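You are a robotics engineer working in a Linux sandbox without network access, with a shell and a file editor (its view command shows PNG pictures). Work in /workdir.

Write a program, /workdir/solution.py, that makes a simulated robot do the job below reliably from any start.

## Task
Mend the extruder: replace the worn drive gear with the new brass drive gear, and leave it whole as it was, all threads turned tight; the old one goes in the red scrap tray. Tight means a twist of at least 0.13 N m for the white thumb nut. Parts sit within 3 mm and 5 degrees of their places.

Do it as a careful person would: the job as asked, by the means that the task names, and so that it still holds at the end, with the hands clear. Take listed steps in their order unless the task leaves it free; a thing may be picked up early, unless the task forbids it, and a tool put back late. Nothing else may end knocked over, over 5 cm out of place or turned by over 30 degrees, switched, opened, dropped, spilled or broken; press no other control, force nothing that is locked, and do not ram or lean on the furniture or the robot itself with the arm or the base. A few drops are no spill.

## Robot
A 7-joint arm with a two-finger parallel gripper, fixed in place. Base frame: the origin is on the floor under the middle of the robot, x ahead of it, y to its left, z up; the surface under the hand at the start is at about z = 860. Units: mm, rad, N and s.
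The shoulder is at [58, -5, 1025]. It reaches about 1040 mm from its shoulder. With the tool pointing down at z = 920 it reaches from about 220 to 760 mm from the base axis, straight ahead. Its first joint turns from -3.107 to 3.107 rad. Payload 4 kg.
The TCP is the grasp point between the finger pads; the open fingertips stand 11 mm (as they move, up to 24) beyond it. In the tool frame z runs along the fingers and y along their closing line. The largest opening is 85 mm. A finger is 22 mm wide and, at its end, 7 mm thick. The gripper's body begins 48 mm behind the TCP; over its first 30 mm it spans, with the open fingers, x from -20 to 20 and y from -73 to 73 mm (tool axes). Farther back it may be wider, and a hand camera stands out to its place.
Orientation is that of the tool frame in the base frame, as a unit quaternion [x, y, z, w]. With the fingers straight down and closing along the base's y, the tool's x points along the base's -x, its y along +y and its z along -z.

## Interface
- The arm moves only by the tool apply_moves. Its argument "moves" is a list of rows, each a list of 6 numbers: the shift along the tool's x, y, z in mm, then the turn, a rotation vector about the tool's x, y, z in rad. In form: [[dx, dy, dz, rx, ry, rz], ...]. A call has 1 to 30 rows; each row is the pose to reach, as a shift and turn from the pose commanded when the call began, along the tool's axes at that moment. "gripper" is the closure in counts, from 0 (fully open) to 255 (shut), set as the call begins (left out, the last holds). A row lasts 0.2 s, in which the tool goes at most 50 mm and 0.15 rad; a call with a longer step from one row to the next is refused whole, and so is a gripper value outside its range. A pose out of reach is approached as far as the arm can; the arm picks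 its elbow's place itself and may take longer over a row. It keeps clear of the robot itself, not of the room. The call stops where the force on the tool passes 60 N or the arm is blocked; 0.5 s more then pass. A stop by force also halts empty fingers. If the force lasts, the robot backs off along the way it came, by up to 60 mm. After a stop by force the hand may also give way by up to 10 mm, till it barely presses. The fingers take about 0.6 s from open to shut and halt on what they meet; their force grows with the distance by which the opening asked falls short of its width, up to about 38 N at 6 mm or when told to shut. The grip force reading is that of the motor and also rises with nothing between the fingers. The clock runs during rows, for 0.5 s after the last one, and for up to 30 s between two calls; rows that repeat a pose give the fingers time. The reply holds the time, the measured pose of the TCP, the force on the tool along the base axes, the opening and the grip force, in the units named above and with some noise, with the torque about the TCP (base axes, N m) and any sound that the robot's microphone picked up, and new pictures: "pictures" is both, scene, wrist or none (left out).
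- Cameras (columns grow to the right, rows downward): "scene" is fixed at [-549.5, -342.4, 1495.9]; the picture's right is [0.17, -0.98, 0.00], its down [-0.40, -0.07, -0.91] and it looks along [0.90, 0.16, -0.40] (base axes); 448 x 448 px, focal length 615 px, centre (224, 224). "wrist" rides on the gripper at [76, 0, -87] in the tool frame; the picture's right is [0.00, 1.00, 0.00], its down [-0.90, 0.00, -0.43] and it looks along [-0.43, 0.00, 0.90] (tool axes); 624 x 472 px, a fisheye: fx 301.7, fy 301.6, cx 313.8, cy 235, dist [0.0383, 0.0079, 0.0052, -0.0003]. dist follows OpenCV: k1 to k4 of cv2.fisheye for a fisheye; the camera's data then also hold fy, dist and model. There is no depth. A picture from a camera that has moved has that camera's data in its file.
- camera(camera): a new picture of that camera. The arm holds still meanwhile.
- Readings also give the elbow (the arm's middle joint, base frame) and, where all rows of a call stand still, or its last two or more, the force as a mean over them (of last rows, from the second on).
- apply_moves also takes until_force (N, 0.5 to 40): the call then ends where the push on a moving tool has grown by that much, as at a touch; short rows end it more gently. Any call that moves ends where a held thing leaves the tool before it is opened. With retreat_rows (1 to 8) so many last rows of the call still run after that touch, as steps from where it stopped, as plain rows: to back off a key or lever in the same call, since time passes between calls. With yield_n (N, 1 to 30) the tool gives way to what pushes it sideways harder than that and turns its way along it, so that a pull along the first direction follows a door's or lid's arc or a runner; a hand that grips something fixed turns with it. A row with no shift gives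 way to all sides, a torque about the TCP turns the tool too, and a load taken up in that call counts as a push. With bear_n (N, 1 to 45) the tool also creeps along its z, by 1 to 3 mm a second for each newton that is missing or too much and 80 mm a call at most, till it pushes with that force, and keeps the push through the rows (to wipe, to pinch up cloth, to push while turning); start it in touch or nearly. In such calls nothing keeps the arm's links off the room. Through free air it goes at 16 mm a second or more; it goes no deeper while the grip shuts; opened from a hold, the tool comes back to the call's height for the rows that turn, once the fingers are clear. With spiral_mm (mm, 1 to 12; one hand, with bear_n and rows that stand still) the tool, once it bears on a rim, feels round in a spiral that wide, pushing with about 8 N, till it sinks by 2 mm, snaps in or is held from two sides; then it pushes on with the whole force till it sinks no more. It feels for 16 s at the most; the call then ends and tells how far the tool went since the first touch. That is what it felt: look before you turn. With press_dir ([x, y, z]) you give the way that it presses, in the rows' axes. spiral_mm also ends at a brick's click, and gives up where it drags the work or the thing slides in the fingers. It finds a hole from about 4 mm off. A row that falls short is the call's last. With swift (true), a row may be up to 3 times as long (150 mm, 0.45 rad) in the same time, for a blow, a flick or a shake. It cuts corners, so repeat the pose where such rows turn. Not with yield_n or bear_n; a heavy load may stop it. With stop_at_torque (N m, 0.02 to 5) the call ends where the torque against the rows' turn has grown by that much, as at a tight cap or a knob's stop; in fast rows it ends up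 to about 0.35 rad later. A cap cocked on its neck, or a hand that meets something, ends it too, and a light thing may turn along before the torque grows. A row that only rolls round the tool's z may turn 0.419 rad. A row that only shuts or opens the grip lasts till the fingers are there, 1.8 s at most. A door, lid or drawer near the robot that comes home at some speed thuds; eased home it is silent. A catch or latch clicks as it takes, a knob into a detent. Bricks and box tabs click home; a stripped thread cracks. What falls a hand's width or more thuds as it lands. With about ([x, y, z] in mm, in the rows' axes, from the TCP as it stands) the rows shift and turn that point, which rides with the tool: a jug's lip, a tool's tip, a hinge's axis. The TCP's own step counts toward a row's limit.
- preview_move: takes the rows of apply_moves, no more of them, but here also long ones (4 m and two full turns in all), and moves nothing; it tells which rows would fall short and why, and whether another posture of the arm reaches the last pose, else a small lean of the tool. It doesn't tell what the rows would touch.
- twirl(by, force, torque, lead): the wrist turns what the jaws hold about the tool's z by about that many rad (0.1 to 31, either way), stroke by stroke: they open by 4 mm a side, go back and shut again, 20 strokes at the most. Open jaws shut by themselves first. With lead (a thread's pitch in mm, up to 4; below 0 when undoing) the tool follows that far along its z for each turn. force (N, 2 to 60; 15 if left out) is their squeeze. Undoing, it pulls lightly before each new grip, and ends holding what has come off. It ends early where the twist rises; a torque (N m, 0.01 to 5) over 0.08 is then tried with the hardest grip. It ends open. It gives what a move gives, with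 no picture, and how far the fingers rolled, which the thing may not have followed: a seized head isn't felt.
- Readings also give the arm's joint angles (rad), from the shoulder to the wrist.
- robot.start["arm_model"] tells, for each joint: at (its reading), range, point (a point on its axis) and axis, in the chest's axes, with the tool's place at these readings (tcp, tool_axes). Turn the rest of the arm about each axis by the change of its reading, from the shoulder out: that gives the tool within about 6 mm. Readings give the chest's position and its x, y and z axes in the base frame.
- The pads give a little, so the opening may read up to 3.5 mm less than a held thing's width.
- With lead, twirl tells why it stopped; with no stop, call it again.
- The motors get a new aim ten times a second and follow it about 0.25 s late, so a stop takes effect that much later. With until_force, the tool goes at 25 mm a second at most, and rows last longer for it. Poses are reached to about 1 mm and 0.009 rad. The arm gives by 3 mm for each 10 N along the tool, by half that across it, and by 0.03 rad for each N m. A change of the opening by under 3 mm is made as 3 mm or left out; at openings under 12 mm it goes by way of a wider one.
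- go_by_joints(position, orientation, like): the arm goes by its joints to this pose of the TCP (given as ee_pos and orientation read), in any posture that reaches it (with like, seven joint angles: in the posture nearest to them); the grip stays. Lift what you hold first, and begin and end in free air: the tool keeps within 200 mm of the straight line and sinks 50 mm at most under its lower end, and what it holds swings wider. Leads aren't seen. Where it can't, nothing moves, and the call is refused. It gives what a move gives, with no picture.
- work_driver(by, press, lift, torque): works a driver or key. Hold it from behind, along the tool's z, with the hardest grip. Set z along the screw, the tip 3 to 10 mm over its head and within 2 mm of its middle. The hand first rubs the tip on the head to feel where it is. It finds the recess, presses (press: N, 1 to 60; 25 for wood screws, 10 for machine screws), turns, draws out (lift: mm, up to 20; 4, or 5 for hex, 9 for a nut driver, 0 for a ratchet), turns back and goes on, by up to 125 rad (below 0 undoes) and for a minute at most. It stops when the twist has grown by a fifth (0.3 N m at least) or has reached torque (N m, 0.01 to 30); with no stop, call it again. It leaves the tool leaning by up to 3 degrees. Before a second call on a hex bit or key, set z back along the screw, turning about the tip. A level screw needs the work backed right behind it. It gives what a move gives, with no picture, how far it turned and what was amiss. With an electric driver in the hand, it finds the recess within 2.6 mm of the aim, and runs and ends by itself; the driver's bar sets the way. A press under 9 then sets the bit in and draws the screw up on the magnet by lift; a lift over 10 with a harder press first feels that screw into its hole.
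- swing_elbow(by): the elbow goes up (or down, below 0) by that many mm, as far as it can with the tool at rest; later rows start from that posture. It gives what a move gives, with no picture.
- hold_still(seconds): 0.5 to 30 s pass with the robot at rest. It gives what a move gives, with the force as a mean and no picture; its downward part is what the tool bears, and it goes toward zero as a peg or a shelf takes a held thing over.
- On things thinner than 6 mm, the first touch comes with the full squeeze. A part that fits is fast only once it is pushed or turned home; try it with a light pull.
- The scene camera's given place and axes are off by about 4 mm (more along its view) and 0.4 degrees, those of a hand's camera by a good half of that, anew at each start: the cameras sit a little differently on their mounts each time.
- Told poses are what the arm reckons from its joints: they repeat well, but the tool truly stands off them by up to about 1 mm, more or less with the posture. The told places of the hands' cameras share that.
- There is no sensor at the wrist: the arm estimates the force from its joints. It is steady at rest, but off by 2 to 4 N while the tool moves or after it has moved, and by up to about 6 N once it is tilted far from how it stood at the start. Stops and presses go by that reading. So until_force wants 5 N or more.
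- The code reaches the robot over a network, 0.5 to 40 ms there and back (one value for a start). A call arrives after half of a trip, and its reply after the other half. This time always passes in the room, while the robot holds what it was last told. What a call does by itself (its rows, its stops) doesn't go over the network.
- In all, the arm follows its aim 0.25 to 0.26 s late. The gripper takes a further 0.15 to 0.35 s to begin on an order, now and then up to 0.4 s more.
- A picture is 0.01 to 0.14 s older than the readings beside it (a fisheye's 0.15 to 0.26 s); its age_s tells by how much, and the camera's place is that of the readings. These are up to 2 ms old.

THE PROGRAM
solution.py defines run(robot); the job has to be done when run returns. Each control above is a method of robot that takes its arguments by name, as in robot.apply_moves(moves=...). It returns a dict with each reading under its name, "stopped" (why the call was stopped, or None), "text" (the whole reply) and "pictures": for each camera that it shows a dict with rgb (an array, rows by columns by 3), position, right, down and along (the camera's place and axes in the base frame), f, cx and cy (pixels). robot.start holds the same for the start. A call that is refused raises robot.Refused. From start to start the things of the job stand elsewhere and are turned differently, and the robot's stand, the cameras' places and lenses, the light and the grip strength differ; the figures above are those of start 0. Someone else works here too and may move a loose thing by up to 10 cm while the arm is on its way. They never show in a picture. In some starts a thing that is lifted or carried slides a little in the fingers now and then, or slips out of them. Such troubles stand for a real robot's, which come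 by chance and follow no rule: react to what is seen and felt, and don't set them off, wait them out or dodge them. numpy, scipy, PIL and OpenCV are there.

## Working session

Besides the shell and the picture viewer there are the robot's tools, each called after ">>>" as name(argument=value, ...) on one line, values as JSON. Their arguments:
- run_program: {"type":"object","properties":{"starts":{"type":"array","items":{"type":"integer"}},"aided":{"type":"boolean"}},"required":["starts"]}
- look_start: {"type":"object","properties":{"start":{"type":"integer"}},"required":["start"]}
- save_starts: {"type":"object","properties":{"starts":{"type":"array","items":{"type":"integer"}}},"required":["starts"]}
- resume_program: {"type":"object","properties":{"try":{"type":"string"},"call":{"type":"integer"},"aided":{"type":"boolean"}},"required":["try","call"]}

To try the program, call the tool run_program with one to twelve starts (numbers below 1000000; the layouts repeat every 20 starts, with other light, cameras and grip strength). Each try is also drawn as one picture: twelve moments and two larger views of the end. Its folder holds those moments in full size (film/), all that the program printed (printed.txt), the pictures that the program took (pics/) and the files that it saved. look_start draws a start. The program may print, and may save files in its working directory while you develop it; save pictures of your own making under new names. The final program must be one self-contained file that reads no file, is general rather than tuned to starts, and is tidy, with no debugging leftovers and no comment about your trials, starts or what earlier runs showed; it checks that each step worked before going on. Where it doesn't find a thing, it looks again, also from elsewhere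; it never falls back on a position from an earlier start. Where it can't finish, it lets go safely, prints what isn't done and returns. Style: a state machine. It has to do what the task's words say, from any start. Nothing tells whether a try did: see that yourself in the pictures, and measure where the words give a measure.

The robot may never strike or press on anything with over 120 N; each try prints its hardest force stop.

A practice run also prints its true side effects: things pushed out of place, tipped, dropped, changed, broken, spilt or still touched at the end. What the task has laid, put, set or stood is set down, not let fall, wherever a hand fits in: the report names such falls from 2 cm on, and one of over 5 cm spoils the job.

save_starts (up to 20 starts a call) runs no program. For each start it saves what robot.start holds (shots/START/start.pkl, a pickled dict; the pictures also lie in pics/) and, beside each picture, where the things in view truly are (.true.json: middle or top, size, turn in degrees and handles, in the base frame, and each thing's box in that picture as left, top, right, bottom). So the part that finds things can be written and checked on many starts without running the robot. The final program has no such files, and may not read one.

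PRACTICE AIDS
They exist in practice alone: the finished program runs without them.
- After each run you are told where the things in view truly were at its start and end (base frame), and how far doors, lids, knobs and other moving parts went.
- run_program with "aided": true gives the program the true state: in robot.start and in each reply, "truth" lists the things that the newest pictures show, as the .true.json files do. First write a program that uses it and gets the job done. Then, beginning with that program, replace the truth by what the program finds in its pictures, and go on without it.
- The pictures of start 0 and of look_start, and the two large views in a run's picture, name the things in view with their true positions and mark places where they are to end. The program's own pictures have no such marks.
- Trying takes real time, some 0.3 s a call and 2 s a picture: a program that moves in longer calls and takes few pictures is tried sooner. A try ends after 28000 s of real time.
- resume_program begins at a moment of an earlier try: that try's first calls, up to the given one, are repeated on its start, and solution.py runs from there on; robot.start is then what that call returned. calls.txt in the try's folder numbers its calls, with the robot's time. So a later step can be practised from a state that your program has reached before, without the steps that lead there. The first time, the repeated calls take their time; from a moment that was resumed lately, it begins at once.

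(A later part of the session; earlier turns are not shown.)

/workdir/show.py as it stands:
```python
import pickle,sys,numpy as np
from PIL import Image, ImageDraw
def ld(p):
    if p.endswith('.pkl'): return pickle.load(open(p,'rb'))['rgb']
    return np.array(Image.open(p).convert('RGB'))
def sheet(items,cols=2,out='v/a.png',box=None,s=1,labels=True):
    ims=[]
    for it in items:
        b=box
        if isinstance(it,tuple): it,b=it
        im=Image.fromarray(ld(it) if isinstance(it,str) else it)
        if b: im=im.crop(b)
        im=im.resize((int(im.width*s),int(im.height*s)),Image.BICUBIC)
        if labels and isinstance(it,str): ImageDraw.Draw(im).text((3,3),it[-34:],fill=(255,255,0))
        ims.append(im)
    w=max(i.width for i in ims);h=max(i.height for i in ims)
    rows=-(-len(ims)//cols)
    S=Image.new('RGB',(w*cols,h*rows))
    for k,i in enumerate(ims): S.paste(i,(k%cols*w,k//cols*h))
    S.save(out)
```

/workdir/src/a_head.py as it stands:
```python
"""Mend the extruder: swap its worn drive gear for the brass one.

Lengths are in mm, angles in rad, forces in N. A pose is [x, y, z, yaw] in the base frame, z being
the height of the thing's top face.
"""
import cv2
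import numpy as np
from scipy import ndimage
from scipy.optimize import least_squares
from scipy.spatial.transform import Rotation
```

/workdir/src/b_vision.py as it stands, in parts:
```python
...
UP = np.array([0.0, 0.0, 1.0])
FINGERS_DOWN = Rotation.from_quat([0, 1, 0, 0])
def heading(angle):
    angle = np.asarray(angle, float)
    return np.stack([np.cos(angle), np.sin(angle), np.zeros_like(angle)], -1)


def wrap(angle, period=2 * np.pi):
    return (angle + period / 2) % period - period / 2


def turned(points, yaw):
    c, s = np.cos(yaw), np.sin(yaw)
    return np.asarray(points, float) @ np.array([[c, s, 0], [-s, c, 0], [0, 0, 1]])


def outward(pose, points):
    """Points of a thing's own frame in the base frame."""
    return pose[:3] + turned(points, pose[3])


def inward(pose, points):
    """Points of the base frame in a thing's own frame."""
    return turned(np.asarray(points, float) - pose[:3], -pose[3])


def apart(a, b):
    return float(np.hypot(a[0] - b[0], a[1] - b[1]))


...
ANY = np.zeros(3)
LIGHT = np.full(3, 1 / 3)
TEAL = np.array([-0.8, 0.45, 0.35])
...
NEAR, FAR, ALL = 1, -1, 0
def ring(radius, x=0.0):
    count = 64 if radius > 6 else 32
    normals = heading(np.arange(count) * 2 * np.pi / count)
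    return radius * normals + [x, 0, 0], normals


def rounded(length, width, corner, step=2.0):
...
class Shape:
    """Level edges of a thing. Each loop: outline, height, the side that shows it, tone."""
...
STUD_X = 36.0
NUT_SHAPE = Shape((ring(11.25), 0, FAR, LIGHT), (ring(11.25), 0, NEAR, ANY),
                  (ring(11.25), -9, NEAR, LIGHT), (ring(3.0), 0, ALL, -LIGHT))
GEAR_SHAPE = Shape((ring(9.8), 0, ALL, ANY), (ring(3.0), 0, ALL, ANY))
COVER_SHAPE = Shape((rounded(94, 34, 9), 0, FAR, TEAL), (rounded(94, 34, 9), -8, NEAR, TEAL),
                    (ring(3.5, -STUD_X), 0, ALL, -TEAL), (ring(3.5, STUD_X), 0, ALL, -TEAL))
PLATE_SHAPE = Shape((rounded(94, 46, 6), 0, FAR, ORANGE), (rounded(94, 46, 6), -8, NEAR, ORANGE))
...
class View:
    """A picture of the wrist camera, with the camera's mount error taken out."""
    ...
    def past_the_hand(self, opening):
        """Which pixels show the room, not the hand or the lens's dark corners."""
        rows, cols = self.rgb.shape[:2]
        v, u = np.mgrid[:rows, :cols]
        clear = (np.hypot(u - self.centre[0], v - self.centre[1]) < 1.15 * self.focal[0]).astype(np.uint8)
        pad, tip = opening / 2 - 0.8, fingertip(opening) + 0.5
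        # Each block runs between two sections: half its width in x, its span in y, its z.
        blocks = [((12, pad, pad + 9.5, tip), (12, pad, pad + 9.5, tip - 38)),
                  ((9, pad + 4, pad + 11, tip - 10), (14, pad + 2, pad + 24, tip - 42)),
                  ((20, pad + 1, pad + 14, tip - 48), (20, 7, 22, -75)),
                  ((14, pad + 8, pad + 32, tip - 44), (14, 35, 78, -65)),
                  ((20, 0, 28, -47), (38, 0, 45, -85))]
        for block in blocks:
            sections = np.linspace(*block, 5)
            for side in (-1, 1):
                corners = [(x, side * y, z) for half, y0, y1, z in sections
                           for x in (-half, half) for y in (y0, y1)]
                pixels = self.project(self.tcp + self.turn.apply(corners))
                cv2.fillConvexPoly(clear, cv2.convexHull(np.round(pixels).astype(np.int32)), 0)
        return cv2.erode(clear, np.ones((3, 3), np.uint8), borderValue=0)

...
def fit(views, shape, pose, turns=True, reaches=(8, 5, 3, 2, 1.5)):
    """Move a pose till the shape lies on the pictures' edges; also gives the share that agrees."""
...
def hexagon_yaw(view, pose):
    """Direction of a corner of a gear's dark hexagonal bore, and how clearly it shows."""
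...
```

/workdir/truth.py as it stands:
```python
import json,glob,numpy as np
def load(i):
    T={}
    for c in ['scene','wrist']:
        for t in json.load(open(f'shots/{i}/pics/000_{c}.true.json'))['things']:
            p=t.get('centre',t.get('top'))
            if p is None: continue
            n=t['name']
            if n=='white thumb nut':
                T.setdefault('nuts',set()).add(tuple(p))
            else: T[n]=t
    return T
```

View /workdir/v/a.png

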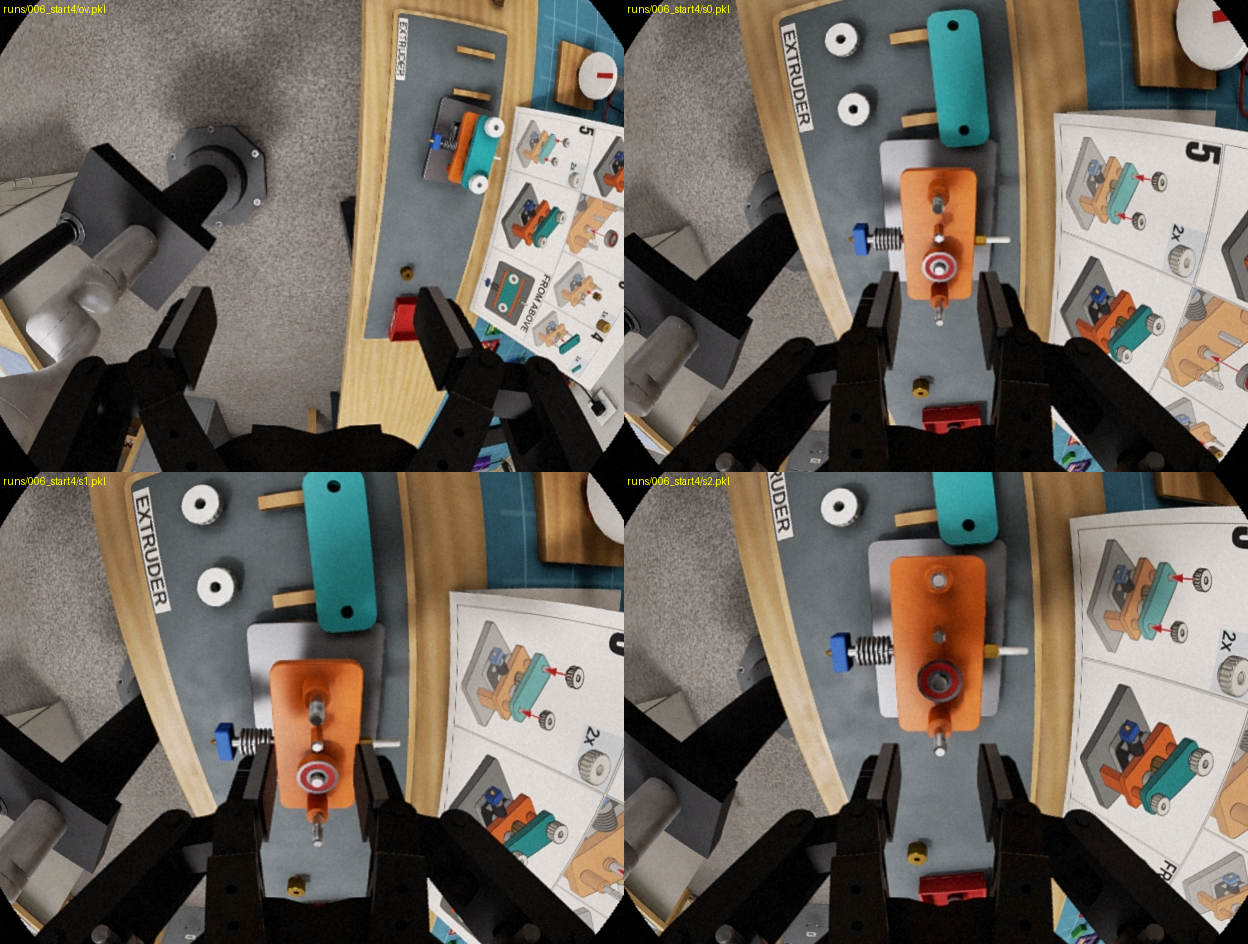

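```bash
cd /workdir && python3 - <<'E'
import re
s=open('src/b_vision.py').read()
s=s.replace("""NUT_SHAPE = Shape((ring(11.25), 0, FAR, LIGHT), (ring(11.25), 0, NEAR, ANY),
                  (ring(11.25), -9, NEAR, LIGHT), (ring(3.0), 0, ALL, -LIGHT))
GEAR_SHAPE = Shape((ring(9.8), 0, ALL, ANY), (ring(3.0), 0, ALL, ANY))""","""NUT_SHAPE = Shape((ring(11.6), 0, FAR, LIGHT), (ring(11.6), 0, NEAR, ANY),
                  (ring(11.6), -8, NEAR, LIGHT), (ring(3.3), 0, ALL, -LIGHT))
GEAR_SHAPE = Shape((ring(9.8), 0, ALL, ANY), (ring(3.1), 0, ALL, ANY))""")
s=s.replace("(rounded(94, 34, 9), -8, NEAR, TEAL)","(rounded(94, 34, 9), -7.5, NEAR, TEAL)")
s=s.replace("((20, 0, 28, -47), (38, 0, 45, -85))]","((14, 0, 28, -47), (30, 0, 45, -85))]")
open('src/b_vision.py','w').write(s)
E
cat > src/d_arm.py <<'E'


# ---------------------------------------------------------------- the arm

def fingers_down(yaw):
    return Rotation.from_euler("z", yaw) * FINGERS_DOWN


def counts(opening):
    return int(round(np.interp(opening, [0, 18.1, 27.9, 45.1, 65.1, 85.3], [255, 200, 170, 120, 60, 0])))


class Arm:
    """Moves with the fingers down. The hand's camera is on the side opposite to its yaw."""

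    def __init__(self, robot):
        self.robot = robot
        self.mount = np.zeros(6)
        self.read(robot.start)

    def read(self, reply):
        self.reply = reply
        self.place = np.array(reply["ee_pos"], float)
        self.turn = Rotation.from_quat(reply["orientation"])
        self.yaw = float((self.turn * FINGERS_DOWN.inv()).as_euler("ZYX")[0])
        self.opening = float(reply["grip_width"])
        self.force = np.array(reply.get("mean force", reply["force"]), float)
        return reply

    def send(self, rows, **options):
        """Run rows; true if something stopped them."""
        rows = [[float(value) for value in row] for row in rows]
        return bool(self.read(self.robot.apply_moves(moves=rows, **options))["stopped"])

    def row(self, place, yaw):
        back = self.turn.inv()
        return np.r_[back.apply(place - self.place), (back * fingers_down(yaw)).as_rotvec()]

    def roll_to(self, yaw, place):
        """The roll that leads to a yaw without passing the wrist's limit."""
        def from_middle(angle, at):
            return wrap(angle - np.arctan2(at[1], at[0]) + np.pi)
        return wrap(yaw - self.yaw) + 2 * np.pi * round(
            (from_middle(yaw, place) - from_middle(self.yaw, self.place) - wrap(yaw - self.yaw)) / (2 * np.pi))

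    def go(self, place, yaw=None, step=35.0, **options):
        place = np.array(place, float)
        roll = 0.0 if yaw is None else self.roll_to(yaw, place)
        count = int(np.ceil(max(np.linalg.norm(place - self.place) / step, abs(roll) / 0.13, 1)))
        start, first = self.place, self.yaw
        for done in range(0, count, 30):
            shares = np.arange(done + 1, min(done + 30, count) + 1) / count
            if self.send([self.row(start + s * (place - start), first + s * roll) for s in shares], **options):
                return True
        return False

    def settle(self, place, yaw):
        """Go to a pose and take out most of what the joints' friction leaves."""
        self.go(place, yaw)
        for _ in range(4):
            if apart(self.place, place) < 0.35 and abs(wrap(self.yaw - yaw)) < 0.008:
                break
            self.send([0.6 * self.row(np.array(place, float), yaw)] * 2)

    def rise(self, height, step=15.0, **options):
        count = min(30, int(np.ceil(abs(height) / step)))
        row = np.r_[self.turn.inv().apply(height * UP), 0, 0, 0]
        return self.send([row * (k + 1) / count for k in range(count)], **options)

    def grip(self, opening):
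        self.send([np.zeros(6)], gripper=counts(opening))

    def rest(self):
        self.read(self.robot.hold_still(seconds=0.5))

    def look(self):
        self.rest()
        picture = self.robot.camera(camera="wrist")["pictures"]["wrist"]
        return View(picture, self.mount, self.place, self.turn, self.opening)
E
cat > src/z_dev.py <<'E'


# ======== DEV ONLY
import pickle, time, sys
LOG=open('log.txt','w')
np.set_printoptions(precision=2,suppress=True,linewidth=200)
def log(*a): print(*a,file=LOG,flush=True)
class Proxy:
    def __init__(s,r): s._r=r; s.start=r.start; s.Refused=r.Refused; s.n=0; s.last=r.start; s.truth=r.start.get('truth'); s.mount=lambda:np.zeros(6); s.tag=''
    def tr(s,*names):
        for t in s.truth or []:
            if any(n in t['name'] for n in names): log('   T',t['name'],t.get('centre'),t.get('yaw'),t.get('tilt'),t.get('foot_top_z'))
    def T(s,name): return [np.array([*t['centre'][:2],t['foot_top_z'][1],np.radians(t['yaw'])]) for t in s.truth if t['name']==name]
    def __getattr__(s,name):
        f=getattr(s._r,name)
        def call(**kw):
            try: r=f(**kw)
            except s.Refused as e:
                log('REFUSED',name,e); raise
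            s.n+=1
            o={k:v for k,v in kw.items() if k!='moves'}
            if 'moves' in kw: o['n']=len(kw['moves']); o['end']=[round(x,2) for x in kw['moves'][-1]]
            if name=='camera':
                d=dict(r['pictures'][kw['camera']]); s.truth=r.get('truth')
                d.update(ee_pos=s.last['ee_pos'],orientation=s.last['orientation'],truth=s.truth,grip_width=s.last['grip_width'],mount=s.mount())
                pickle.dump(d,open('%03d.pkl'%s.n,'wb')); log('#%d picture'%s.n); return r
            if 'ee_pos' not in r: log('#%d'%s.n,name,r['text'][:300].replace('\n',' ; ')); return r
            s.last=r
            e=(Rotation.from_quat(r['orientation'])*FINGERS_DOWN.inv()).as_euler('ZYX')
            L=[l for l in r['text'].split('\n') if not l.startswith(('chest','elbow','orientation','joint','t:','ee_pos','force','mean f','ft_t','grip_'))]
            log('#%d'%s.n,name.replace('apply_moves','mv').replace('hold_still','hold'),str(o).replace("'",'').replace(' ','') if name!='hold_still' else '','| t',r['t'],'p',r['ee_pos'],'ypr',np.degrees(e).round(1),'F',r.get('mean force',r['force']),'Tz',r['ft_torque'][2],'w',r['grip_width'],r['grip_force'],'q37',r['joint angles'][2],r['joint angles'][6],' ; '.join(L))
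            return r
        return call
E
cat > p6.py <<'E'
def P(p): return np.r_[p[:3],np.degrees(p[3])].round(2)
def run(robot):
    r=Proxy(robot); a=Arm(r); a.mount=np.r_[-0.36,-3.17,0.12,np.radians([0.24,-0.01,-0.13])]; r.mount=lambda:a.mount
    v=a.look(); E,q=fit([v],PLATE_SHAPE,[644,-259,923,np.radians(-142.8)]); log('plate',P(E),q)
    a.go([*E[:2],990]); v=a.look(); E,q=fit([v],PLATE_SHAPE,E); log('plate',P(E),q)
    G=r.T('brass drive gear')[0]
    a.go([*E[:2],1010]); a.go([*G[:2],1010],gripper=counts(36))
    for z in (960,925):
        a.go([*G[:2],z]); v=a.look(); G=r.T('brass drive gear')[0]; r.tr('brass')
    G,q=fit([v],GEAR_SHAPE,G,turns=False); h,c=hexagon_yaw(v,G); log('gear',P(G),q,np.degrees(h),c)
    yaw=E[3]+wrap(h-E[3],np.pi/3)
    a.settle([*G[:2],915],yaw); v=a.look()
    G,q=fit([v],GEAR_SHAPE,G,turns=False); h,c=hexagon_yaw(v,G); log('gear',P(G),q,np.degrees(h),c)
    a.settle([*G[:2],897],yaw); a.grip(0); z0=a.place[2]; a.rise(20)
    def held():
        v=a.look(); H,q=fit([v],GEAR_SHAPE,[*a.place[:2],a.place[2]-(z0-885),0],turns=False); h,c=hexagon_yaw(v,H)
        off=inward(np.r_[a.place,a.yaw],H[:3]); dy=wrap(h-a.yaw,np.pi/3); log('held',off,q,np.degrees(dy),c); r.tr('brass'); return v,off,dy
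    held()
    a.go([*a.place[:2],1010]); a.go([*E[:2],1010],E[3]); 
    a.go([*outward(E,[30,0,0])[:2],1000]); v,off,dy=held(); E,q=fit([v],PLATE_SHAPE,E); log('plate',P(E),q)
    S=outward(E,[-10,0,0]); yaw=E[3]-dy
    tcp=S-turned(off,yaw)
    a.settle([*tcp[:2],975],yaw); v,off,dy=held(); E2,q=fit([v],PLATE_SHAPE,E); log('plate',P(E2),q)
    a.rise(-28,step=1.5,until_force=6); held(); r.tr('body')
    if a.place[2]>953:
        a.send([np.zeros(6)]*2,bear_n=8,spiral_mm=3); held(); r.tr('body')
    if a.place[2]<953:
        a.grip(32); a.rise(30); a.look(); r.tr('body','brass')
E
cat > mk.sh <<'E'
#!/bin/bash
# usage: mk.sh probe.py
cd /workdir
cat src/a_head.py src/b_vision.py $(ls src/c_*.py 2>/dev/null) src/d_arm.py $(ls src/e_*.py 2>/dev/null) > lib.py
if [ -n "$1" ]; then cat lib.py src/z_dev.py $1 > solution.py; else cp lib.py solution.py; fi
python3 -c "import ast;ast.parse(open('solution.py').read())"
E
chmod +x mk.sh; ./mk.sh p6.py
```

```text
(no output)
```

>>> resume_program(try="006_start4", call=241, aided=true)

```text
start 4: the program ran to its end; ended at 404 s after 45 calls; force stops 0; side effects: none; picture: runs/007_start4/film.png
truly, at the start (base frame, mm): extruder body middle [640.0, -252.0, 914.0], turned -143.0 degrees; brass drive gear middle [455.0, -373.0, 877.0], turned -137.0 degrees; idler bearing middle [634.0, -266.0, 931.0], turned -143.0 degrees; extruder cover middle [644.0, -258.0, 945.0], turned -143.0 degrees; white thumb nut middle [673.0, -237.0, 955.0], turned -143.0 degrees; white thumb nut middle [615.0, -280.0, 955.0], turned -143.0 degrees; worn drive gear middle [652.0, -252.0, 931.0], turned -143.0 degrees; red scrap tray top [403.0, -463.0, 873.0], turned -137.0 degrees; scrap tray middle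 [403.0, -463.0, 881.0], turned -137.0 degrees; extruder kit board middle [559.0, -315.0, 868.0], turned -137.0 degrees
truly, at the end (base frame, mm): extruder body middle [640.0, -253.0, 914.0], turned -143.0 degrees; brass drive gear middle [653.0, -253.0, 931.0], turned -143.0 degrees; idler bearing middle [635.0, -266.0, 931.0], turned -143.0 degrees; extruder cover middle [735.0, -208.0, 883.0], turned -137.0 degrees; white thumb nut middle [712.0, -125.0, 875.0], turned -6.0 degrees; white thumb nut middle [675.0, -161.0, 875.0], turned 18.0 degrees; worn drive gear middle [402.0, -465.0, 881.0], turned -136.0 degrees; extruder kit board middle [560.0, -315.0, 868.0], turned -137.0 degrees; extruder leaflet middle [691.0, -478.0, 980.0], turned -135.0 degrees; motor test stand flywheel middle [890.0, -310.0, 920.0], turned to -0.0 degrees (shut 0.0, open 360.0); potentiometer middle [846.0, -135.0, 873.0], turned -49.0 degrees; motor test stand middle [898.0, -318.0, 897.0], turned -135.0 degrees; test lead middle [932.0, -413.0, 880.0]; scrap tray middle [404.0, -463.0, 881.0], turned -137.0 degrees; test lead middle [953.0, -393.0, 880.0]
truly, parts that move: motor test stand flywheel turns from 0 (shut) to 360 (open) degrees: -0 at the start, -0 to -0 on the way, -0 at the end
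```

```bash
cd /workdir && cut -c1-330 runs/007_start4/log.txt; tail -3 runs/007_start4/calls.txt
```

```text
#1 hold  | t 365.8 p [612.6, -282.0, 985.0] ypr [-143.5    0.1    0.1] F [1.02, 0.02, 1.03] Tz -0.12 w 34.4 0.0 q37 0.318 1.225 
#2 picture
plate [ 644.63 -258.8   923.   -143.13] 0.946969696969697
#3 mv {n:2,end:[39.56,0.39,-4.95,0.0,-0.0,-0.0]} | t 366.8 p [644.1, -258.2, 989.4] ypr [-143.5    0.     0.3] F [2.4, -0.6, -2.1] Tz -0.18 w 34.4 0.0 q37 0.312 1.152 
#4 hold  | t 367.8 p [644.3, -257.8, 989.6] ypr [-143.5    0.     0.3] F [2.32, -0.44, -1.95] Tz -0.1 w 34.4 0.1 q37 0.312 1.152 
#5 picture
plate [ 644.26 -258.64  923.   -143.1 ] 0.9801980198019802
#6 mv {n:1,end:[-0.52,0.75,-20.4,0.0,-0.0,-0.0]} | t 368.5 p [644.2, -259.2, 1010.4] ypr [-143.5   -0.3   -0.2] F [0.9, 0.1, -0.4] Tz -0.1 w 34.4 0.1 q37 0.309 1.143 
#7 mv {gripper:146,n:7,end:[-218.39,-21.16,1.59,-0.0,0.01,-0.0]} | t 370.4 p [456.1, -371.9, 1009.8] ypr [-143.4    0.2    0.4] F [1.0, 0.2, -1.0] Tz -0.21 w 37.6 0.1 q37 0.353 1.539 
#8 mv {n:2,end:[-0.33,-0.36,49.8,0.01,-0.0,-0.0]} | t 371.3 p [455.2, -372.2, 959.4] ypr [-143.4   -0.2   -0.2] F [0.3, 0.4, 0.0] Tz -0.07 w 37.6 0.1 q37 0.34 1.548 
#9 hold  | t 372.4 p [455.4, -372.1, 959.3] ypr [-143.4   -0.2   -0.2] F [0.22, 0.42, -0.16] Tz -0.06 w 37.6 0.1 q37 0.34 1.548 
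#10 picture
   T brass drive gear [456.0, -372.0, 877.0] -136.0 0 [869.0, 885.0]
#11 mv {n:1,end:[0.65,0.39,34.3,-0.0,0.0,-0.0]} | t 373.2 p [456.6, -371.4, 925.6] ypr [-143.4   -0.3   -0.3] F [1.6, -1.1, -0.1] Tz -0.11 w 37.6 0.0 q37 0.353 1.566 
#12 hold  | t 374.3 p [456.5, -371.4, 925.9] ypr [-143.4   -0.2   -0.2] F [1.5, -1.05, -0.22] Tz -0.11 w 37.6 0.0 q37 0.353 1.566 
#13 picture
   T brass drive gear [456.0, -372.0, 877.0] -136.0 0 [869.0, 885.0]
gear [ 456.23 -371.66  885.   -136.  ] 0.96875 -18.2014432152478 0.10185344782737309
#14 mv {n:1,end:[-0.33,0.08,10.9,-0.0,0.0,-0.09]} | t 375.0 p [456.4, -372.3, 914.7] ypr [-138.4    0.4    0. ] F [1.0, -0.5, -0.6] Tz -0.06 w 37.6 0.0 q37 0.321 1.653 
#15 mv {n:2,end:[0.18,-0.35,-0.18,0.0,-0.0,-0.0]} | t 375.9 p [456.3, -372.3, 914.6] ypr [-138.4    0.3    0.1] F [1.4, -0.5, -0.8] Tz -0.09 w 37.6 0.1 q37 0.323 1.653 
#16 mv {n:2,end:[0.23,-0.31,-0.24,0.0,-0.0,-0.0]} | t 376.8 p [456.0, -371.3, 914.7] ypr [-138.1   -0.1   -0. ] F [1.1, 0.5, -0.5] Tz 0.03 w 37.6 0.0 q37 0.325 1.649 
#17 mv {n:2,end:[-0.04,0.25,-0.18,-0.0,0.0,0.0]} | t 377.7 p [456.0, -371.2, 914.7] ypr [-138.1   -0.1   -0. ] F [1.2, 0.4, -0.6] Tz 0.03 w 37.6 0.0 q37 0.325 1.649 
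#18 mv {n:2,end:[-0.08,0.3,-0.18,-0.0,0.0,0.0]} | t 378.6 p [456.8, -371.5, 915.5] ypr [-138.1   -0.1   -0. ] F [1.3, 0.3, -0.5] Tz -0.15 w 37.6 0.1 q37 0.325 1.649 
#19 hold  | t 379.7 p [456.8, -371.5, 915.6] ypr [-138.1   -0.1   -0. ] F [1.27, 0.28, -0.47] Tz -0.15 w 37.6 0.0 q37 0.325 1.649 
#20 picture
gear [ 456.23 -371.7   885.   -136.  ] 0.90625 -16.958630262384375 0.10003844355119708
#21 mv {n:1,end:[-0.52,-0.22,18.6,-0.0,0.0,0.0]} | t 380.4 p [456.0, -372.0, 896.5] ypr [-138.5    0.     0. ] F [2.1, 0.1, -0.8] Tz -0.1 w 37.6 0.1 q37 0.318 1.651 
#22 mv {n:2,end:[0.22,-0.05,-0.3,0.0,0.0,-0.0]} | t 381.3 p [456.0, -372.0, 897.4] ypr [-138.5   -0.     0.1] F [2.3, 0.7, -1.0] Tz -0.08 w 37.6 0.1 q37 0.318 1.651 
#23 mv {n:2,end:[0.22,-0.05,0.24,0.0,0.0,-0.0]} | t 382.2 p [456.0, -372.1, 897.3] ypr [-138.1   -0.     0.1] F [1.2, 1.9, -0.4] Tz -0.09 w 37.6 0.1 q37 0.314 1.66 
#24 mv {n:2,end:[0.26,-0.09,0.18,0.0,0.0,0.0]} | t 383.1 p [456.2, -371.3, 896.6] ypr [-138.1   -0.     0.1] F [1.0, 0.4, -2.0] Tz -0.07 w 37.6 0.2 q37 0.314 1.658 
#25 mv {n:2,end:[-0.15,0.19,-0.24,0.0,0.0,0.0]} | t 384.1 p [456.2, -371.4, 896.5] ypr [-138.1   -0.     0.1] F [0.9, 0.4, -2.1] Tz -0.07 w 37.6 0.0 q37 0.314 1.658 
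#26 mv {gripper:255,n:1,end:[0.0,0.0,0.0,0.0,0.0,0.0]} | t 385.2 p [456.2, -371.4, 896.5] ypr [-138.1   -0.     0.1] F [1.17, 0.13, -2.2] Tz -0.13 w 19.6 43.5 q37 0.314 1.658 
#27 mv {n:2,end:[-0.01,0.04,-20.0,0.0,0.0,0.0]} | t 386.1 p [456.5, -371.3, 917.2] ypr [-138.1    0.     0.3] F [-0.2, 1.5, 0.7] Tz -0.05 w 19.6 43.9 q37 0.316 1.649 
#28 hold  | t 387.1 p [456.5, -371.4, 916.8] ypr [-138.1   -0.     0.1] F [-0.2, 1.5, 0.65] Tz -0.06 w 19.6 44.2 q37 0.316 1.649 
#29 picture
held [  0.76  -0.14 -11.5 ] 0.7536231884057971 0.4031678617363536 0.1459400011773729
   T brass drive gear [456.0, -372.0, 897.0] -136.0 0 [889.0, 905.0]
#30 mv {n:3,end:[-0.07,0.17,-93.2,0.0,0.0,0.0]} | t 388.2 p [456.9, -372.0, 1010.0] ypr [-138.3    0.    -0.4] F [1.0, -0.1, -1.8] Tz -0.19 w 19.6 44.3 q37 0.321 1.613 
#31 mv {n:7,end:[215.31,39.96,-0.2,-0.01,-0.0,0.08]} | t 390.1 p [644.4, -257.8, 1010.6] ypr [-142.9    0.1   -0.1] F [1.6, -0.4, -1.8] Tz -0.12 w 19.6 43.1 q37 0.321 1.159 
#32 mv {n:1,end:[-30.65,0.51,10.52,-0.0,-0.0,0.0]} | t 390.9 p [619.7, -277.0, 1000.9] ypr [-142.9    0.4    0.1] F [0.1, 0.8, -1.0] Tz -0.05 w 19.6 43.8 q37 0.319 1.218 
#33 hold  | t 391.9 p [619.3, -277.2, 1000.3] ypr [-143.2    0.1    0.1] F [-0.51, 1.17, -0.91] Tz -0.07 w 19.6 43.7 q37 0.323 1.215 
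#34 picture
held [  0.4    0.09 -11.5 ] 0.9130434782608695 0.9708132623720398 0.12443594766156071
   T brass drive gear [619.0, -277.0, 981.0] -141.0 0 [973.0, 989.0]
plate [ 644.49 -258.76  923.   -143.15] 0.946969696969697
#35 mv {n:2,end:[41.58,0.19,25.35,0.0,-0.0,0.02]} | t 392.8 p [652.1, -252.7, 973.5] ypr [-144.1   -0.2   -0.1] F [1.5, -2.5, -1.9] Tz -0.08 w 19.6 43.9 q37 0.318 1.133 
#36 mv {n:2,end:[0.4,0.11,-0.9,-0.0,0.0,0.0]} | t 393.7 p [652.9, -252.3, 975.0] ypr [-144.1   -0.1    0.2] F [0.5, -0.1, 0.2] Tz -0.13 w 19.6 44.0 q37 0.318 1.131 
#37 hold  | t 394.7 p [652.9, -252.3, 975.0] ypr [-144.1   -0.1    0.2] F [0.48, -0.02, 0.14] Tz -0.13 w 19.6 43.5 q37 0.318 1.131 
#38 picture
held [  0.71   0.08 -11.5 ] 0.8985507246376812 0.517244569332855 0.11821719318264146
   T brass drive gear [653.0, -253.0, 956.0] -143.0 0 [948.0, 964.0]
plate [ 644.18 -259.06  923.   -142.7 ] 0.9142857142857143
#39 mv {until_force:6,n:19,end:[0.03,-0.11,28.0,0.0,0.0,0.0]} | t 399.1 p [653.0, -252.4, 950.5] ypr [-144.1   -0.1    0.2] F [-0.1, -0.1, 3.1] Tz -0.07 w 19.6 44.1 q37 0.312 1.14 
#40 hold  | t 400.1 p [653.0, -252.4, 950.5] ypr [-144.1   -0.1    0.2] F [0.02, -0.08, 3.05] Tz -0.09 w 19.6 43.8 q37 0.312 1.14 
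#41 picture
held [  0.61  -0.03 -11.5 ] 0.4927536231884058 1.3030191266231925 0.06775994600048811
   T brass drive gear [653.0, -253.0, 931.0] -143.0 0 [923.0, 939.0]
   T extruder body [640.0, -253.0, 914.0] -143.0 0 [869.0, 960.0]
#42 mv {gripper:158,n:1,end:[0.0,0.0,0.0,0.0,0.0,0.0]} | t 401.7 p [653.0, -252.4, 950.4] ypr [-144.1   -0.     0.1] F [1.05, -0.63, -0.9] Tz -0.07 w 32.5 0.1 q37 0.312 1.138 
#43 mv {n:2,end:[-0.02,0.06,-30.0,0.0,0.0,0.0]} | t 402.6 p [652.8, -252.2, 977.7] ypr [-144.3   -0.1    0.2] F [1.6, -0.3, -0.5] Tz -0.16 w 32.5 0.1 q37 0.309 1.127 
#44 hold  | t 403.6 p [653.0, -252.2, 977.3] ypr [-144.1   -0.     0.1] F [1.64, -0.26, -0.39] Tz -0.16 w 32.5 0.0 q37 0.309 1.127 
#45 picture
   T extruder body [640.0, -253.0, 914.0] -143.0 0 [869.0, 960.0]
   T brass drive gear [653.0, -253.0, 931.0] -143.0 0 [923.0, 939.0]
284 402.6 s apply_moves
285 403.6 s hold_still
286 403.6 s camera
```

```bash
cd /workdir && cat > p7.py <<'E'
def P(p): return np.r_[p[:3],np.degrees(p[3])].round(2)
def run(robot):
    r=Proxy(robot); a=Arm(r); a.mount=np.r_[-0.36,-3.17,0.12,np.radians([0.24,-0.01,-0.13])]; r.mount=lambda:a.mount
    E=np.array([644.3,-258.7,923,np.radians(-143.1)])
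    a.go([*E[:2],1000],gripper=counts(50)); v=a.look(); E,q=fit([v],PLATE_SHAPE,E); log('plate',P(E),q)
    C=r.T('extruder cover')[0]; C[2]=887
    a.go([*(C[:2]+20*heading(C[3])[:2]),975],C[3]); v=a.look(); C,q=fit([v],COVER_SHAPE,C); log('cover',P(C),q)
    a.go([*C[:2],940]); a.go([*C[:2],904],C[3]); a.grip(0); z0=a.place[2]; a.rise(30)
    def held(shape,dz,turns):
        v=a.look(); H,q=fit([v],shape,[*a.place[:2],a.place[2]-dz,a.yaw],turns=turns)
        off=inward(np.r_[a.place,a.yaw],H[:3]); dy=wrap(H[3]-a.yaw); log('held',off,q,np.degrees(dy)); r.tr('cover','nut','body'); return v,off,dy
    dz=z0-887
    held(COVER_SHAPE,dz,True)
    a.go([*(C[:2]+20*heading(C[3])[:2]),995]); a.go([*E[:2],1000],E[3])
    v,off,dy=held(COVER_SHAPE,dz,True); yaw=E[3]-dy; tcp=E[:3]-turned(off,yaw)
    a.settle([*tcp[:2],960+8+dz+4],yaw); held(COVER_SHAPE,dz,True)
    a.rise(-27,step=1.5,until_force=6); held(COVER_SHAPE,dz,True)
    if a.place[2]>949+dz+3:
        a.send([np.zeros(6)]*2,bear_n=8,spiral_mm=3); held(COVER_SHAPE,dz,True)
    if a.place[2]>949+dz+3: return
    a.grip(50); a.rise(30); v=a.look(); r.tr('cover','body'); E,q=fit([v],COVER_SHAPE,[*E[:2],949,E[3]]); log('cover',P(E),q)
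    N=r.T('white thumb nut')[0]
    a.go([*N[:2],1000],gripper=counts(38)); a.go([*N[:2],915]); v=a.look(); N,q=fit([v],NUT_SHAPE,N,turns=False); log('nut',P(N),q)
    a.settle([*N[:2],896],a.yaw); a.grip(0); dz=a.place[2]-882; a.rise(30); held(NUT_SHAPE,dz,False)
    a.go([*a.place[:2],1000]); S=outward(E,[-36,0,0]); a.go([*S[:2],995],E[3]); v,off,dy=held(NUT_SHAPE,dz,False)
    tcp=S-turned(off,a.yaw); a.settle([*tcp[:2],960+13+dz+3],a.yaw)
    a.rise(-15,step=1.5,until_force=6); held(NUT_SHAPE,dz,False)
    for k in range(3):
        a.read(r.twirl(by=20,force=20,torque=0.16,lead=1.0)); v=a.look(); r.tr('nut','body')
        if 'stopped' in a.reply['text']: break
E
./mk.sh p7.py
```

```text
(no output)
```

>>> resume_program(try="007_start4", call=285, aided=true)

```text
start 4: the program ran to its end; ended at 447 s after 29 calls; force stops 0; side effects: ext cover is still touched; picture: runs/008_start4/film.png
truly, at the start (base frame, mm): extruder body middle [640.0, -252.0, 914.0], turned -143.0 degrees; brass drive gear middle [455.0, -373.0, 877.0], turned -137.0 degrees; idler bearing middle [634.0, -266.0, 931.0], turned -143.0 degrees; extruder cover middle [644.0, -258.0, 945.0], turned -143.0 degrees; white thumb nut middle [673.0, -237.0, 955.0], turned -143.0 degrees; white thumb nut middle [615.0, -280.0, 955.0], turned -143.0 degrees; worn drive gear middle [652.0, -252.0, 931.0], turned -143.0 degrees; red scrap tray top [403.0, -463.0, 873.0], turned -137.0 degrees; scrap tray middle [403.0, -463.0, 881.0], turned -137.0 degrees; extruder kit board middle [559.0, -315.0, 868.0], turned -137.0 degrees
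truly, at the end (base frame, mm): extruder body middle [611.0, -265.0, 914.0], turned -138.0 degrees; brass drive gear middle [624.0, -264.0, 931.0], turned -138.0 degrees; idler bearing middle [608.0, -279.0, 931.0], turned -138.0 degrees; extruder cover middle [642.0, -258.0, 964.0], turned -144.0 degrees; white thumb nut middle [712.0, -125.0, 875.0], turned -6.0 degrees; white thumb nut middle [675.0, -161.0, 875.0], turned 18.0 degrees; worn drive gear middle [402.0, -465.0, 881.0], turned -136.0 degrees; extruder kit board middle [560.0, -315.0, 868.0], turned -137.0 degrees; extruder leaflet middle [691.0, -478.0, 980.0], turned -135.0 degrees; motor test stand flywheel middle [890.0, -310.0, 920.0], turned to -0.0 degrees (shut 0.0, open 360.0); potentiometer middle [846.0, -135.0, 873.0], turned -49.0 degrees; motor test stand middle [898.0, -318.0, 897.0], turned -135.0 degrees; scrap tray middle [404.0, -463.0, 881.0], turned -137.0 degrees; test lead middle [932.0, -413.0, 880.0]; test lead middle [953.0, -393.0, 880.0]
truly, parts that move: motor test stand flywheel turns from 0 (shut) to 360 (open) degrees: -0 at the start, -0 to -0 on the way, -0 at the end
```

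```bash
cd /workdir && cut -c1-360 runs/008_start4/log.txt; python3 -c "
from show import *
import glob
f=sorted(glob.glob('runs/008_start4/0*.pkl')); print(f)
sheet(f[:6],3,s=0.8)"
```

```text
#1 mv {gripper:105,n:1,end:[-10.67,0.11,-22.79,0.0,0.0,0.0]} | t 404.8 p [644.3, -258.6, 1000.3] ypr [-144.1    0.     0.3] F [1.3, 1.3, -0.5] Tz -0.21 w 50.4 0.0 q37 0.309 1.136 
#2 hold  | t 405.8 p [644.3, -258.6, 999.8] ypr [-144.1   -0.     0.1] F [1.27, 1.3, -0.45] Tz -0.21 w 50.4 0.1 q37 0.309 1.136 
#3 picture
plate [ 644.32 -258.76  923.   -143.19] 0.9696969696969697
#4 mv {n:3,end:[83.31,14.61,24.78,0.0,0.0,-0.12]} | t 407.5 p [708.2, -226.9, 978.6] ypr [-138.1    0.1    0.1] F [0.4, 1.0, 0.5] Tz -0.02 w 50.4 0.0 q37 0.326 1.079 out of reach, approached as far as the arm can: row 3 (row 3: joint 4 at its end (1 is at the shoulder); short by 14.0 mm and 0.017 rad)
#5 hold  | t 408.5 p [708.1, -227.0, 978.6] ypr [-138.1    0.1    0.1] F [0.35, 0.96, 0.51] Tz -0.01 w 50.4 0.1 q37 0.326 1.079 
#6 picture
cover [ 735.09 -208.31  887.   -137.37] 0.8152173913043478
#7 mv {n:2,end:[32.53,4.04,38.65,0.0,-0.0,-0.0]} | t 411.3 p [724.3, -213.4, 952.6] ypr [-138.1    0.1    0.3] F [0.4, -1.4, 0.5] Tz 0.07 w 50.4 0.2 q37 0.452 1.052 out of reach, approached as far as the arm can: row 2 (row 2: joint 4 at its end (1 is at the shoulder); short by 17.0 mm and 0.0 rad)
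#8 mv {n:2,end:[11.32,3.17,48.64,0.01,-0.0,-0.01]} | t 412.4 p [734.8, -208.3, 904.0] ypr [-137.5    0.1   -0.1] F [0.0, -1.0, -1.1] Tz -0.05 w 50.4 0.1 q37 0.447 1.098 
#9 mv {gripper:255,n:1,end:[0.0,0.0,0.0,0.0,0.0,0.0]} | t 414.2 p [734.9, -208.1, 904.5] ypr [-137.5    0.3   -0. ] F [0.55, -0.82, 0.19] Tz -0.11 w 34.0 43.6 q37 0.447 1.1 
#10 mv {n:2,end:[0.13,-0.01,-30.0,0.0,0.0,0.0]} | t 415.9 p [733.5, -207.2, 933.9] ypr [-137.4    0.3    0.4] F [0.8, -1.3, -1.1] Tz -0.15 w 34.0 43.7 q37 0.51 1.051 
#11 hold  | t 416.9 p [733.4, -207.4, 933.4] ypr [-137.4    0.3    0.4] F [0.81, -1.34, -1.14] Tz -0.15 w 34.0 43.5 q37 0.51 1.051 
#12 picture
held [ -0.05   0.32 -17.5 ] 0.4482758620689655 0.14983949804884908
   T extruder body [640.0, -253.0, 914.0] -143.0 0 [869.0, 960.0]
   T extruder cover [733.0, -208.0, 912.0] -137.0 3 [905.0, 918.0]
   T white thumb nut [712.0, -125.0, 875.0] -6.0 0 [869.0, 882.0]
   T white thumb nut [675.0, -161.0, 875.0] 18.0 0 [869.0, 882.0]
#13 mv {n:2,end:[-19.0,2.24,-61.7,0.01,-0.01,-0.0]} | t 417.7 p [733.4, -207.4, 933.5] ypr [-137.4    0.3    0.4] F [0.9, -1.3, -1.1] Tz -0.15 w 34.0 43.7 q37 0.51 1.051 out of reach, approached as far as the arm can: row 1 (row 1: joint 4 at its end (1 is at the shoulder); short by 33.0 mm and 0.017 rad)
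#14 mv {n:4,end:[-99.95,-21.98,-67.25,0.01,-0.01,0.1]} | t 419.2 p [643.2, -259.7, 999.3] ypr [-142.9    0.1   -0.2] F [0.2, 1.4, -1.8] Tz -0.11 w 34.0 43.3 q37 0.546 1.234 
#15 hold  | t 420.2 p [643.7, -259.7, 999.5] ypr [-142.9    0.    -0.1] F [0.85, 0.96, -1.56] Tz -0.09 w 34.0 43.3 q37 0.546 1.232 
#16 picture
held [ -0.07  -0.12 -17.5 ] 0.410958904109589 0.484448948509598
   T extruder body [611.0, -265.0, 914.0] -138.0 0 [869.0, 960.0]
   T extruder cover [643.0, -260.0, 978.0] -143.0 3 [971.0, 984.0]
   T white thumb nut [712.0, -125.0, 875.0] -6.0 0 [869.0, 882.0]
   T white thumb nut [675.0, -161.0, 875.0] 18.0 0 [869.0, 882.0]
#17 mv {n:1,end:[0.98,-0.25,10.0,-0.0,-0.0,0.01]} | t 421.0 p [645.2, -258.8, 989.9] ypr [-143.7    0.1   -0.1] F [1.3, 0.5, -1.4] Tz -0.07 w 34.0 43.7 q37 0.546 1.22 
#18 mv {n:2,end:[-0.46,-0.26,0.24,-0.0,-0.0,-0.0]} | t 421.9 p [644.8, -258.6, 989.6] ypr [-143.7    0.1   -0.1] F [0.8, 0.6, -1.0] Tz -0.09 w 34.0 44.0 q37 0.546 1.22 
#19 mv {n:2,end:[-0.33,-0.03,0.06,-0.0,-0.0,-0.0]} | t 422.8 p [644.3, -259.6, 989.4] ypr [-143.7    0.1   -0.1] F [1.8, 0.3, -0.4] Tz 0.0 w 34.0 44.0 q37 0.546 1.222 
#20 mv {n:2,end:[0.26,-0.33,-0.06,-0.0,-0.0,-0.0]} | t 423.7 p [643.8, -258.2, 989.7] ypr [-143.7   -0.4    0.2] F [2.0, -1.6, -0.5] Tz 0.0 w 34.0 43.9 q37 0.55 1.22 
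#21 mv {n:2,end:[0.01,0.52,0.12,0.0,0.0,-0.0]} | t 424.6 p [644.5, -259.4, 988.9] ypr [-143.8    0.1   -0.1] F [1.8, -0.2, -0.3] Tz -0.04 w 34.0 43.5 q37 0.546 1.222 
#22 hold  | t 425.6 p [644.7, -259.1, 989.3] ypr [-143.8    0.1   -0.1] F [1.84, 0.26, 0.13] Tz -0.02 w 34.0 43.2 q37 0.546 1.222 
#23 picture
held [ -0.12  -0.15 -17.5 ] 0.4489795918367347 0.4362882021115555
   T extruder body [611.0, -265.0, 914.0] -138.0 0 [869.0, 960.0]
   T extruder cover [644.0, -259.0, 968.0] -144.0 3 [961.0, 974.0]
   T white thumb nut [712.0, -125.0, 875.0] -6.0 0 [869.0, 882.0]
   T white thumb nut [675.0, -161.0, 875.0] 18.0 0 [869.0, 882.0]
#24 mv {until_force:6,n:18,end:[-0.07,0.03,27.0,0.0,0.0,0.0]} | t 427.7 p [644.8, -259.1, 986.1] ypr [-143.6    0.1   -0.1] F [0.8, 1.5, 0.5] Tz -0.19 w 34.0 43.7 q37 0.543 1.223 stopped in row 7: the force on the tool changed by as much as was asked; the commanded pose now lies on the row's line, as far along as the tool got
#25 hold  | t 428.7 p [644.8, -259.2, 986.1] ypr [-143.8    0.1   -0.1] F [0.87, 1.53, 0.15] Tz -0.18 w 34.0 43.8 q37 0.543 1.223 
#26 picture
held [  0.13  -0.31 -17.5 ] 0.4797297297297297 0.3113257540560853
   T extruder body [611.0, -265.0, 914.0] -138.0 0 [869.0, 960.0]
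   T extruder cover [644.0, -259.0, 964.0] -144.0 3 [958.0, 971.0]
   T white thumb nut [712.0, -125.0, 875.0] -6.0 0 [869.0, 882.0]
   T white thumb nut [675.0, -161.0, 875.0] 18.0 0 [869.0, 882.0]
#27 mv {bear_n:8,spiral_mm:3,n:2,end:[0.0,0.0,0.0,0.0,0.0,0.0]} | t 445.8 p [642.0, -257.7, 985.8] ypr [-144.3    0.3    0.1] F [1.11, 0.65, 6.99] Tz 0.01 w 34.0 44.0 q37 0.501 1.208 the tool went since the first touch: [-2.5, 1.5, 0.0]
#28 hold  | t 446.8 p [642.3, -257.5, 985.8] ypr [-144.3    0.3    0.1] F [0.36, -1.42, 6.99] Tz 0.01 w 34.0 43.6 q37 0.501 1.208 
#29 picture
held [ -0.14   0.02 -17.5 ] 0.4557823129251701 0.25285393001013584
   T extruder body [611.0, -265.0, 914.0] -138.0 0 [869.0, 960.0]
   T extruder cover [642.0, -258.0, 964.0] -144.0 3 [958.0, 971.0]
   T white thumb nut [712.0, -125.0, 875.0] -6.0 0 [869.0, 882.0]
   T white thumb nut [675.0, -161.0, 875.0] 18.0 0 [869.0, 882.0]
['runs/008_start4/003.pkl', 'runs/008_start4/006.pkl', 'runs/008_start4/012.pkl', 'runs/008_start4/016.pkl', 'runs/008_start4/023.pkl', 'runs/008_start4/026.pkl', 'runs/008_start4/029.pkl']
```

View /workdir/v/a.png

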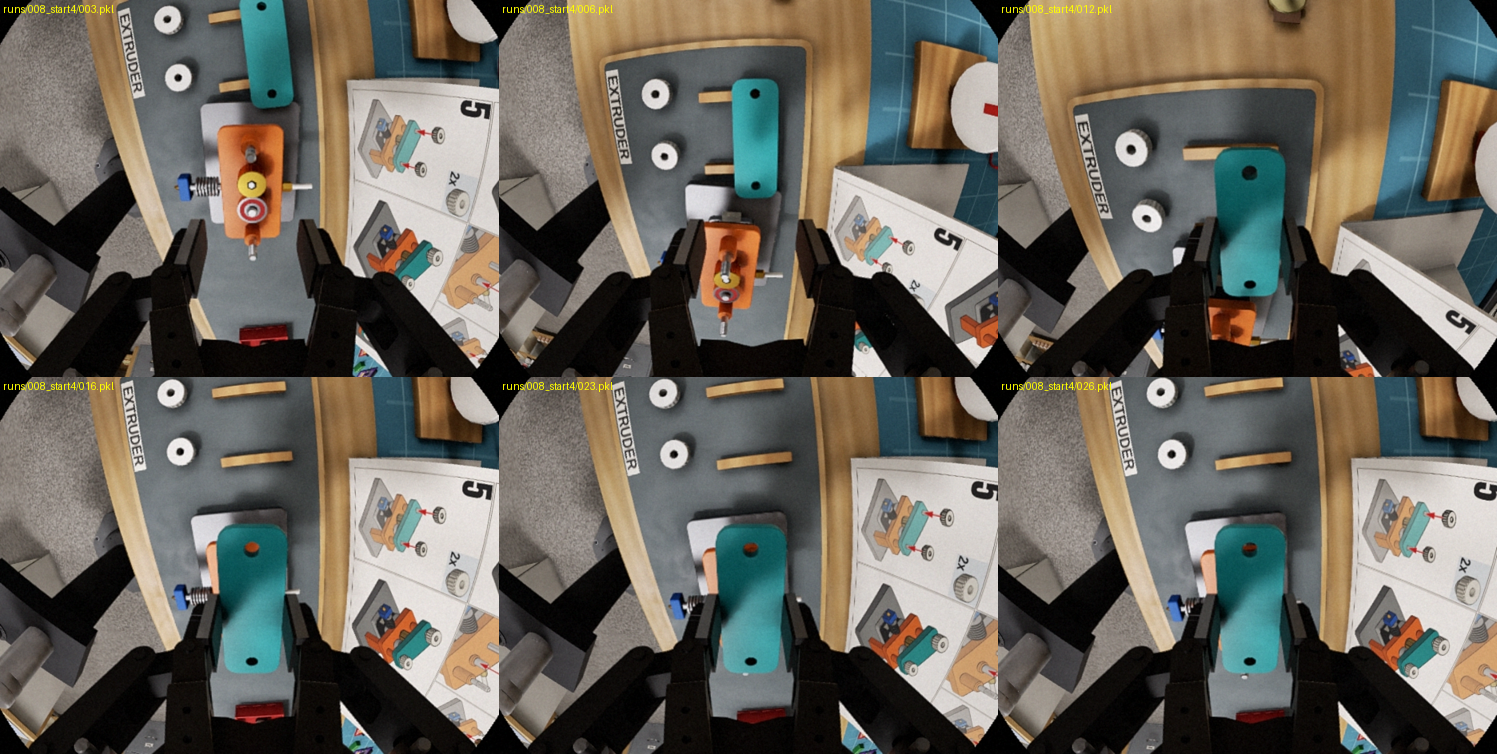

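```bash
cd /workdir && python3 - <<'E'
from truth import *
import pickle
for i in range(20):
    T=load(i); st=pickle.load(open(f'shots/{i}/start.pkl','rb'))
    b=T['extruder kit board']; B=np.array(b['centre'][:2]); by=np.radians(b['yaw']); R=np.array([[np.cos(by),np.sin(by)],[-np.sin(by),np.cos(by)]])
    c=T['extruder cover']
    print(i,'nut r',[round(np.hypot(*n[:2])) for n in T['nuts']],'ext',(R@(np.array(c['centre'][:2])-B)).round(),round(c['yaw']-b['yaw']),'board',B,'r ends',[round(np.linalg.norm(B+np.array([x,y])@R)) for x,y in((-240,-50),(-240,50),(0,0),(215,0))],st['chest position'],st['arm_model']['joints'][1]['point'] if 'joints' in st['arm_model'] else '')
E
sed -i 's|a.go(\[\*(C\[:2\]+20\*heading(C\[3\])\[:2\]),995\]); a.go(\[\*E\[:2\],1000\],E\[3\])|W=C[:2]-90*heading(C[3]+np.pi/2)[:2]; a.go([*W,934]); a.go([*W,1000]); a.go([*E[:2],1000],E[3])|' p7.py; grep -n "W=C" p7.py; ./mk.sh p7.py
```

```text
0 nut r [616, 643] ext [-102.    1.] 10 board [ 541. -209.] r ends [675, 750, 580, 531] [0.1, 0.1, 1024.6] 
1 nut r [555, 525] ext [21.  4.] -10 board [ 478. -255.] r ends [614, 694, 542, 521] [0.1, -0.1, 1024.8] 
14:    W=C[:2]-90*heading(C[3]+np.pi/2)[:2]; a.go([*W,934]); a.go([*W,1000]); a.go([*E[:2],1000],E[3])Traceback (most recent call last):
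  File "<stdin>", line 5, in <module>
KeyError: 'extruder kit board'
```

>>> resume_program(try="007_start4", call=285, aided=true)

```text
start 4: the program ran to its end; ended at 633 s after 61 calls; force stops 0; side effects: none; picture: runs/009_start4/film.png
truly, at the start (base frame, mm): extruder body middle [640.0, -252.0, 914.0], turned -143.0 degrees; brass drive gear middle [455.0, -373.0, 877.0], turned -137.0 degrees; idler bearing middle [634.0, -266.0, 931.0], turned -143.0 degrees; extruder cover middle [644.0, -258.0, 945.0], turned -143.0 degrees; white thumb nut middle [673.0, -237.0, 955.0], turned -143.0 degrees; white thumb nut middle [615.0, -280.0, 955.0], turned -143.0 degrees; worn drive gear middle [652.0, -252.0, 931.0], turned -143.0 degrees; red scrap tray top [403.0, -463.0, 873.0], turned -137.0 degrees; scrap tray middle [403.0, -463.0, 881.0], turned -137.0 degrees; extruder kit board middle [559.0, -315.0, 868.0], turned -137.0 degrees
truly, at the end (base frame, mm): extruder body middle [640.0, -252.0, 914.0], turned -143.0 degrees; brass drive gear middle [653.0, -252.0, 931.0], turned -142.0 degrees; idler bearing middle [635.0, -266.0, 931.0], turned -142.0 degrees; extruder cover middle [644.0, -258.0, 945.0], turned -143.0 degrees; white thumb nut middle [674.0, -237.0, 955.0], turned -22.0 degrees; white thumb nut middle [675.0, -161.0, 875.0], turned 18.0 degrees; worn drive gear middle [402.0, -465.0, 881.0], turned -136.0 degrees; extruder kit board middle [560.0, -315.0, 868.0], turned -137.0 degrees; motor test stand flywheel middle [890.0, -310.0, 920.0], turned to -0.0 degrees (shut 0.0, open 360.0); extruder leaflet middle [691.0, -478.0, 980.0], turned -135.0 degrees; motor test stand middle [898.0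, -318.0, 897.0], turned -135.0 degrees; cell tester test button middle [991.0, -134.0, 882.0], slid to -0.0 (shut 0.0, open 2.0); cross screwdriver middle [926.0, -7.0, 875.0], turned -20.0 degrees; scrap tray middle [404.0, -463.0, 881.0], turned -137.0 degrees; cell tester spring contact middle [1031.0, -140.0, 888.0], slid to -0.0 (shut 0.0, open 4.0); cell tester middle [1039.0, -148.0, 877.0], turned -135.0 degrees
truly, parts that move: motor test stand flywheel turns from 0 (shut) to 360 (open) degrees: -0 at the start, -0 to -0 on the way, -0 at the end; cell tester test button slides from 0 (shut) to 2 (open) mm: -0 at the start, -0 to -0 on the way, -0 at the end; cell tester spring contact slides from 0 (shut) to 4 (open) mm: -0 at the start, -0 to -0 on the way, -0 at the end
```

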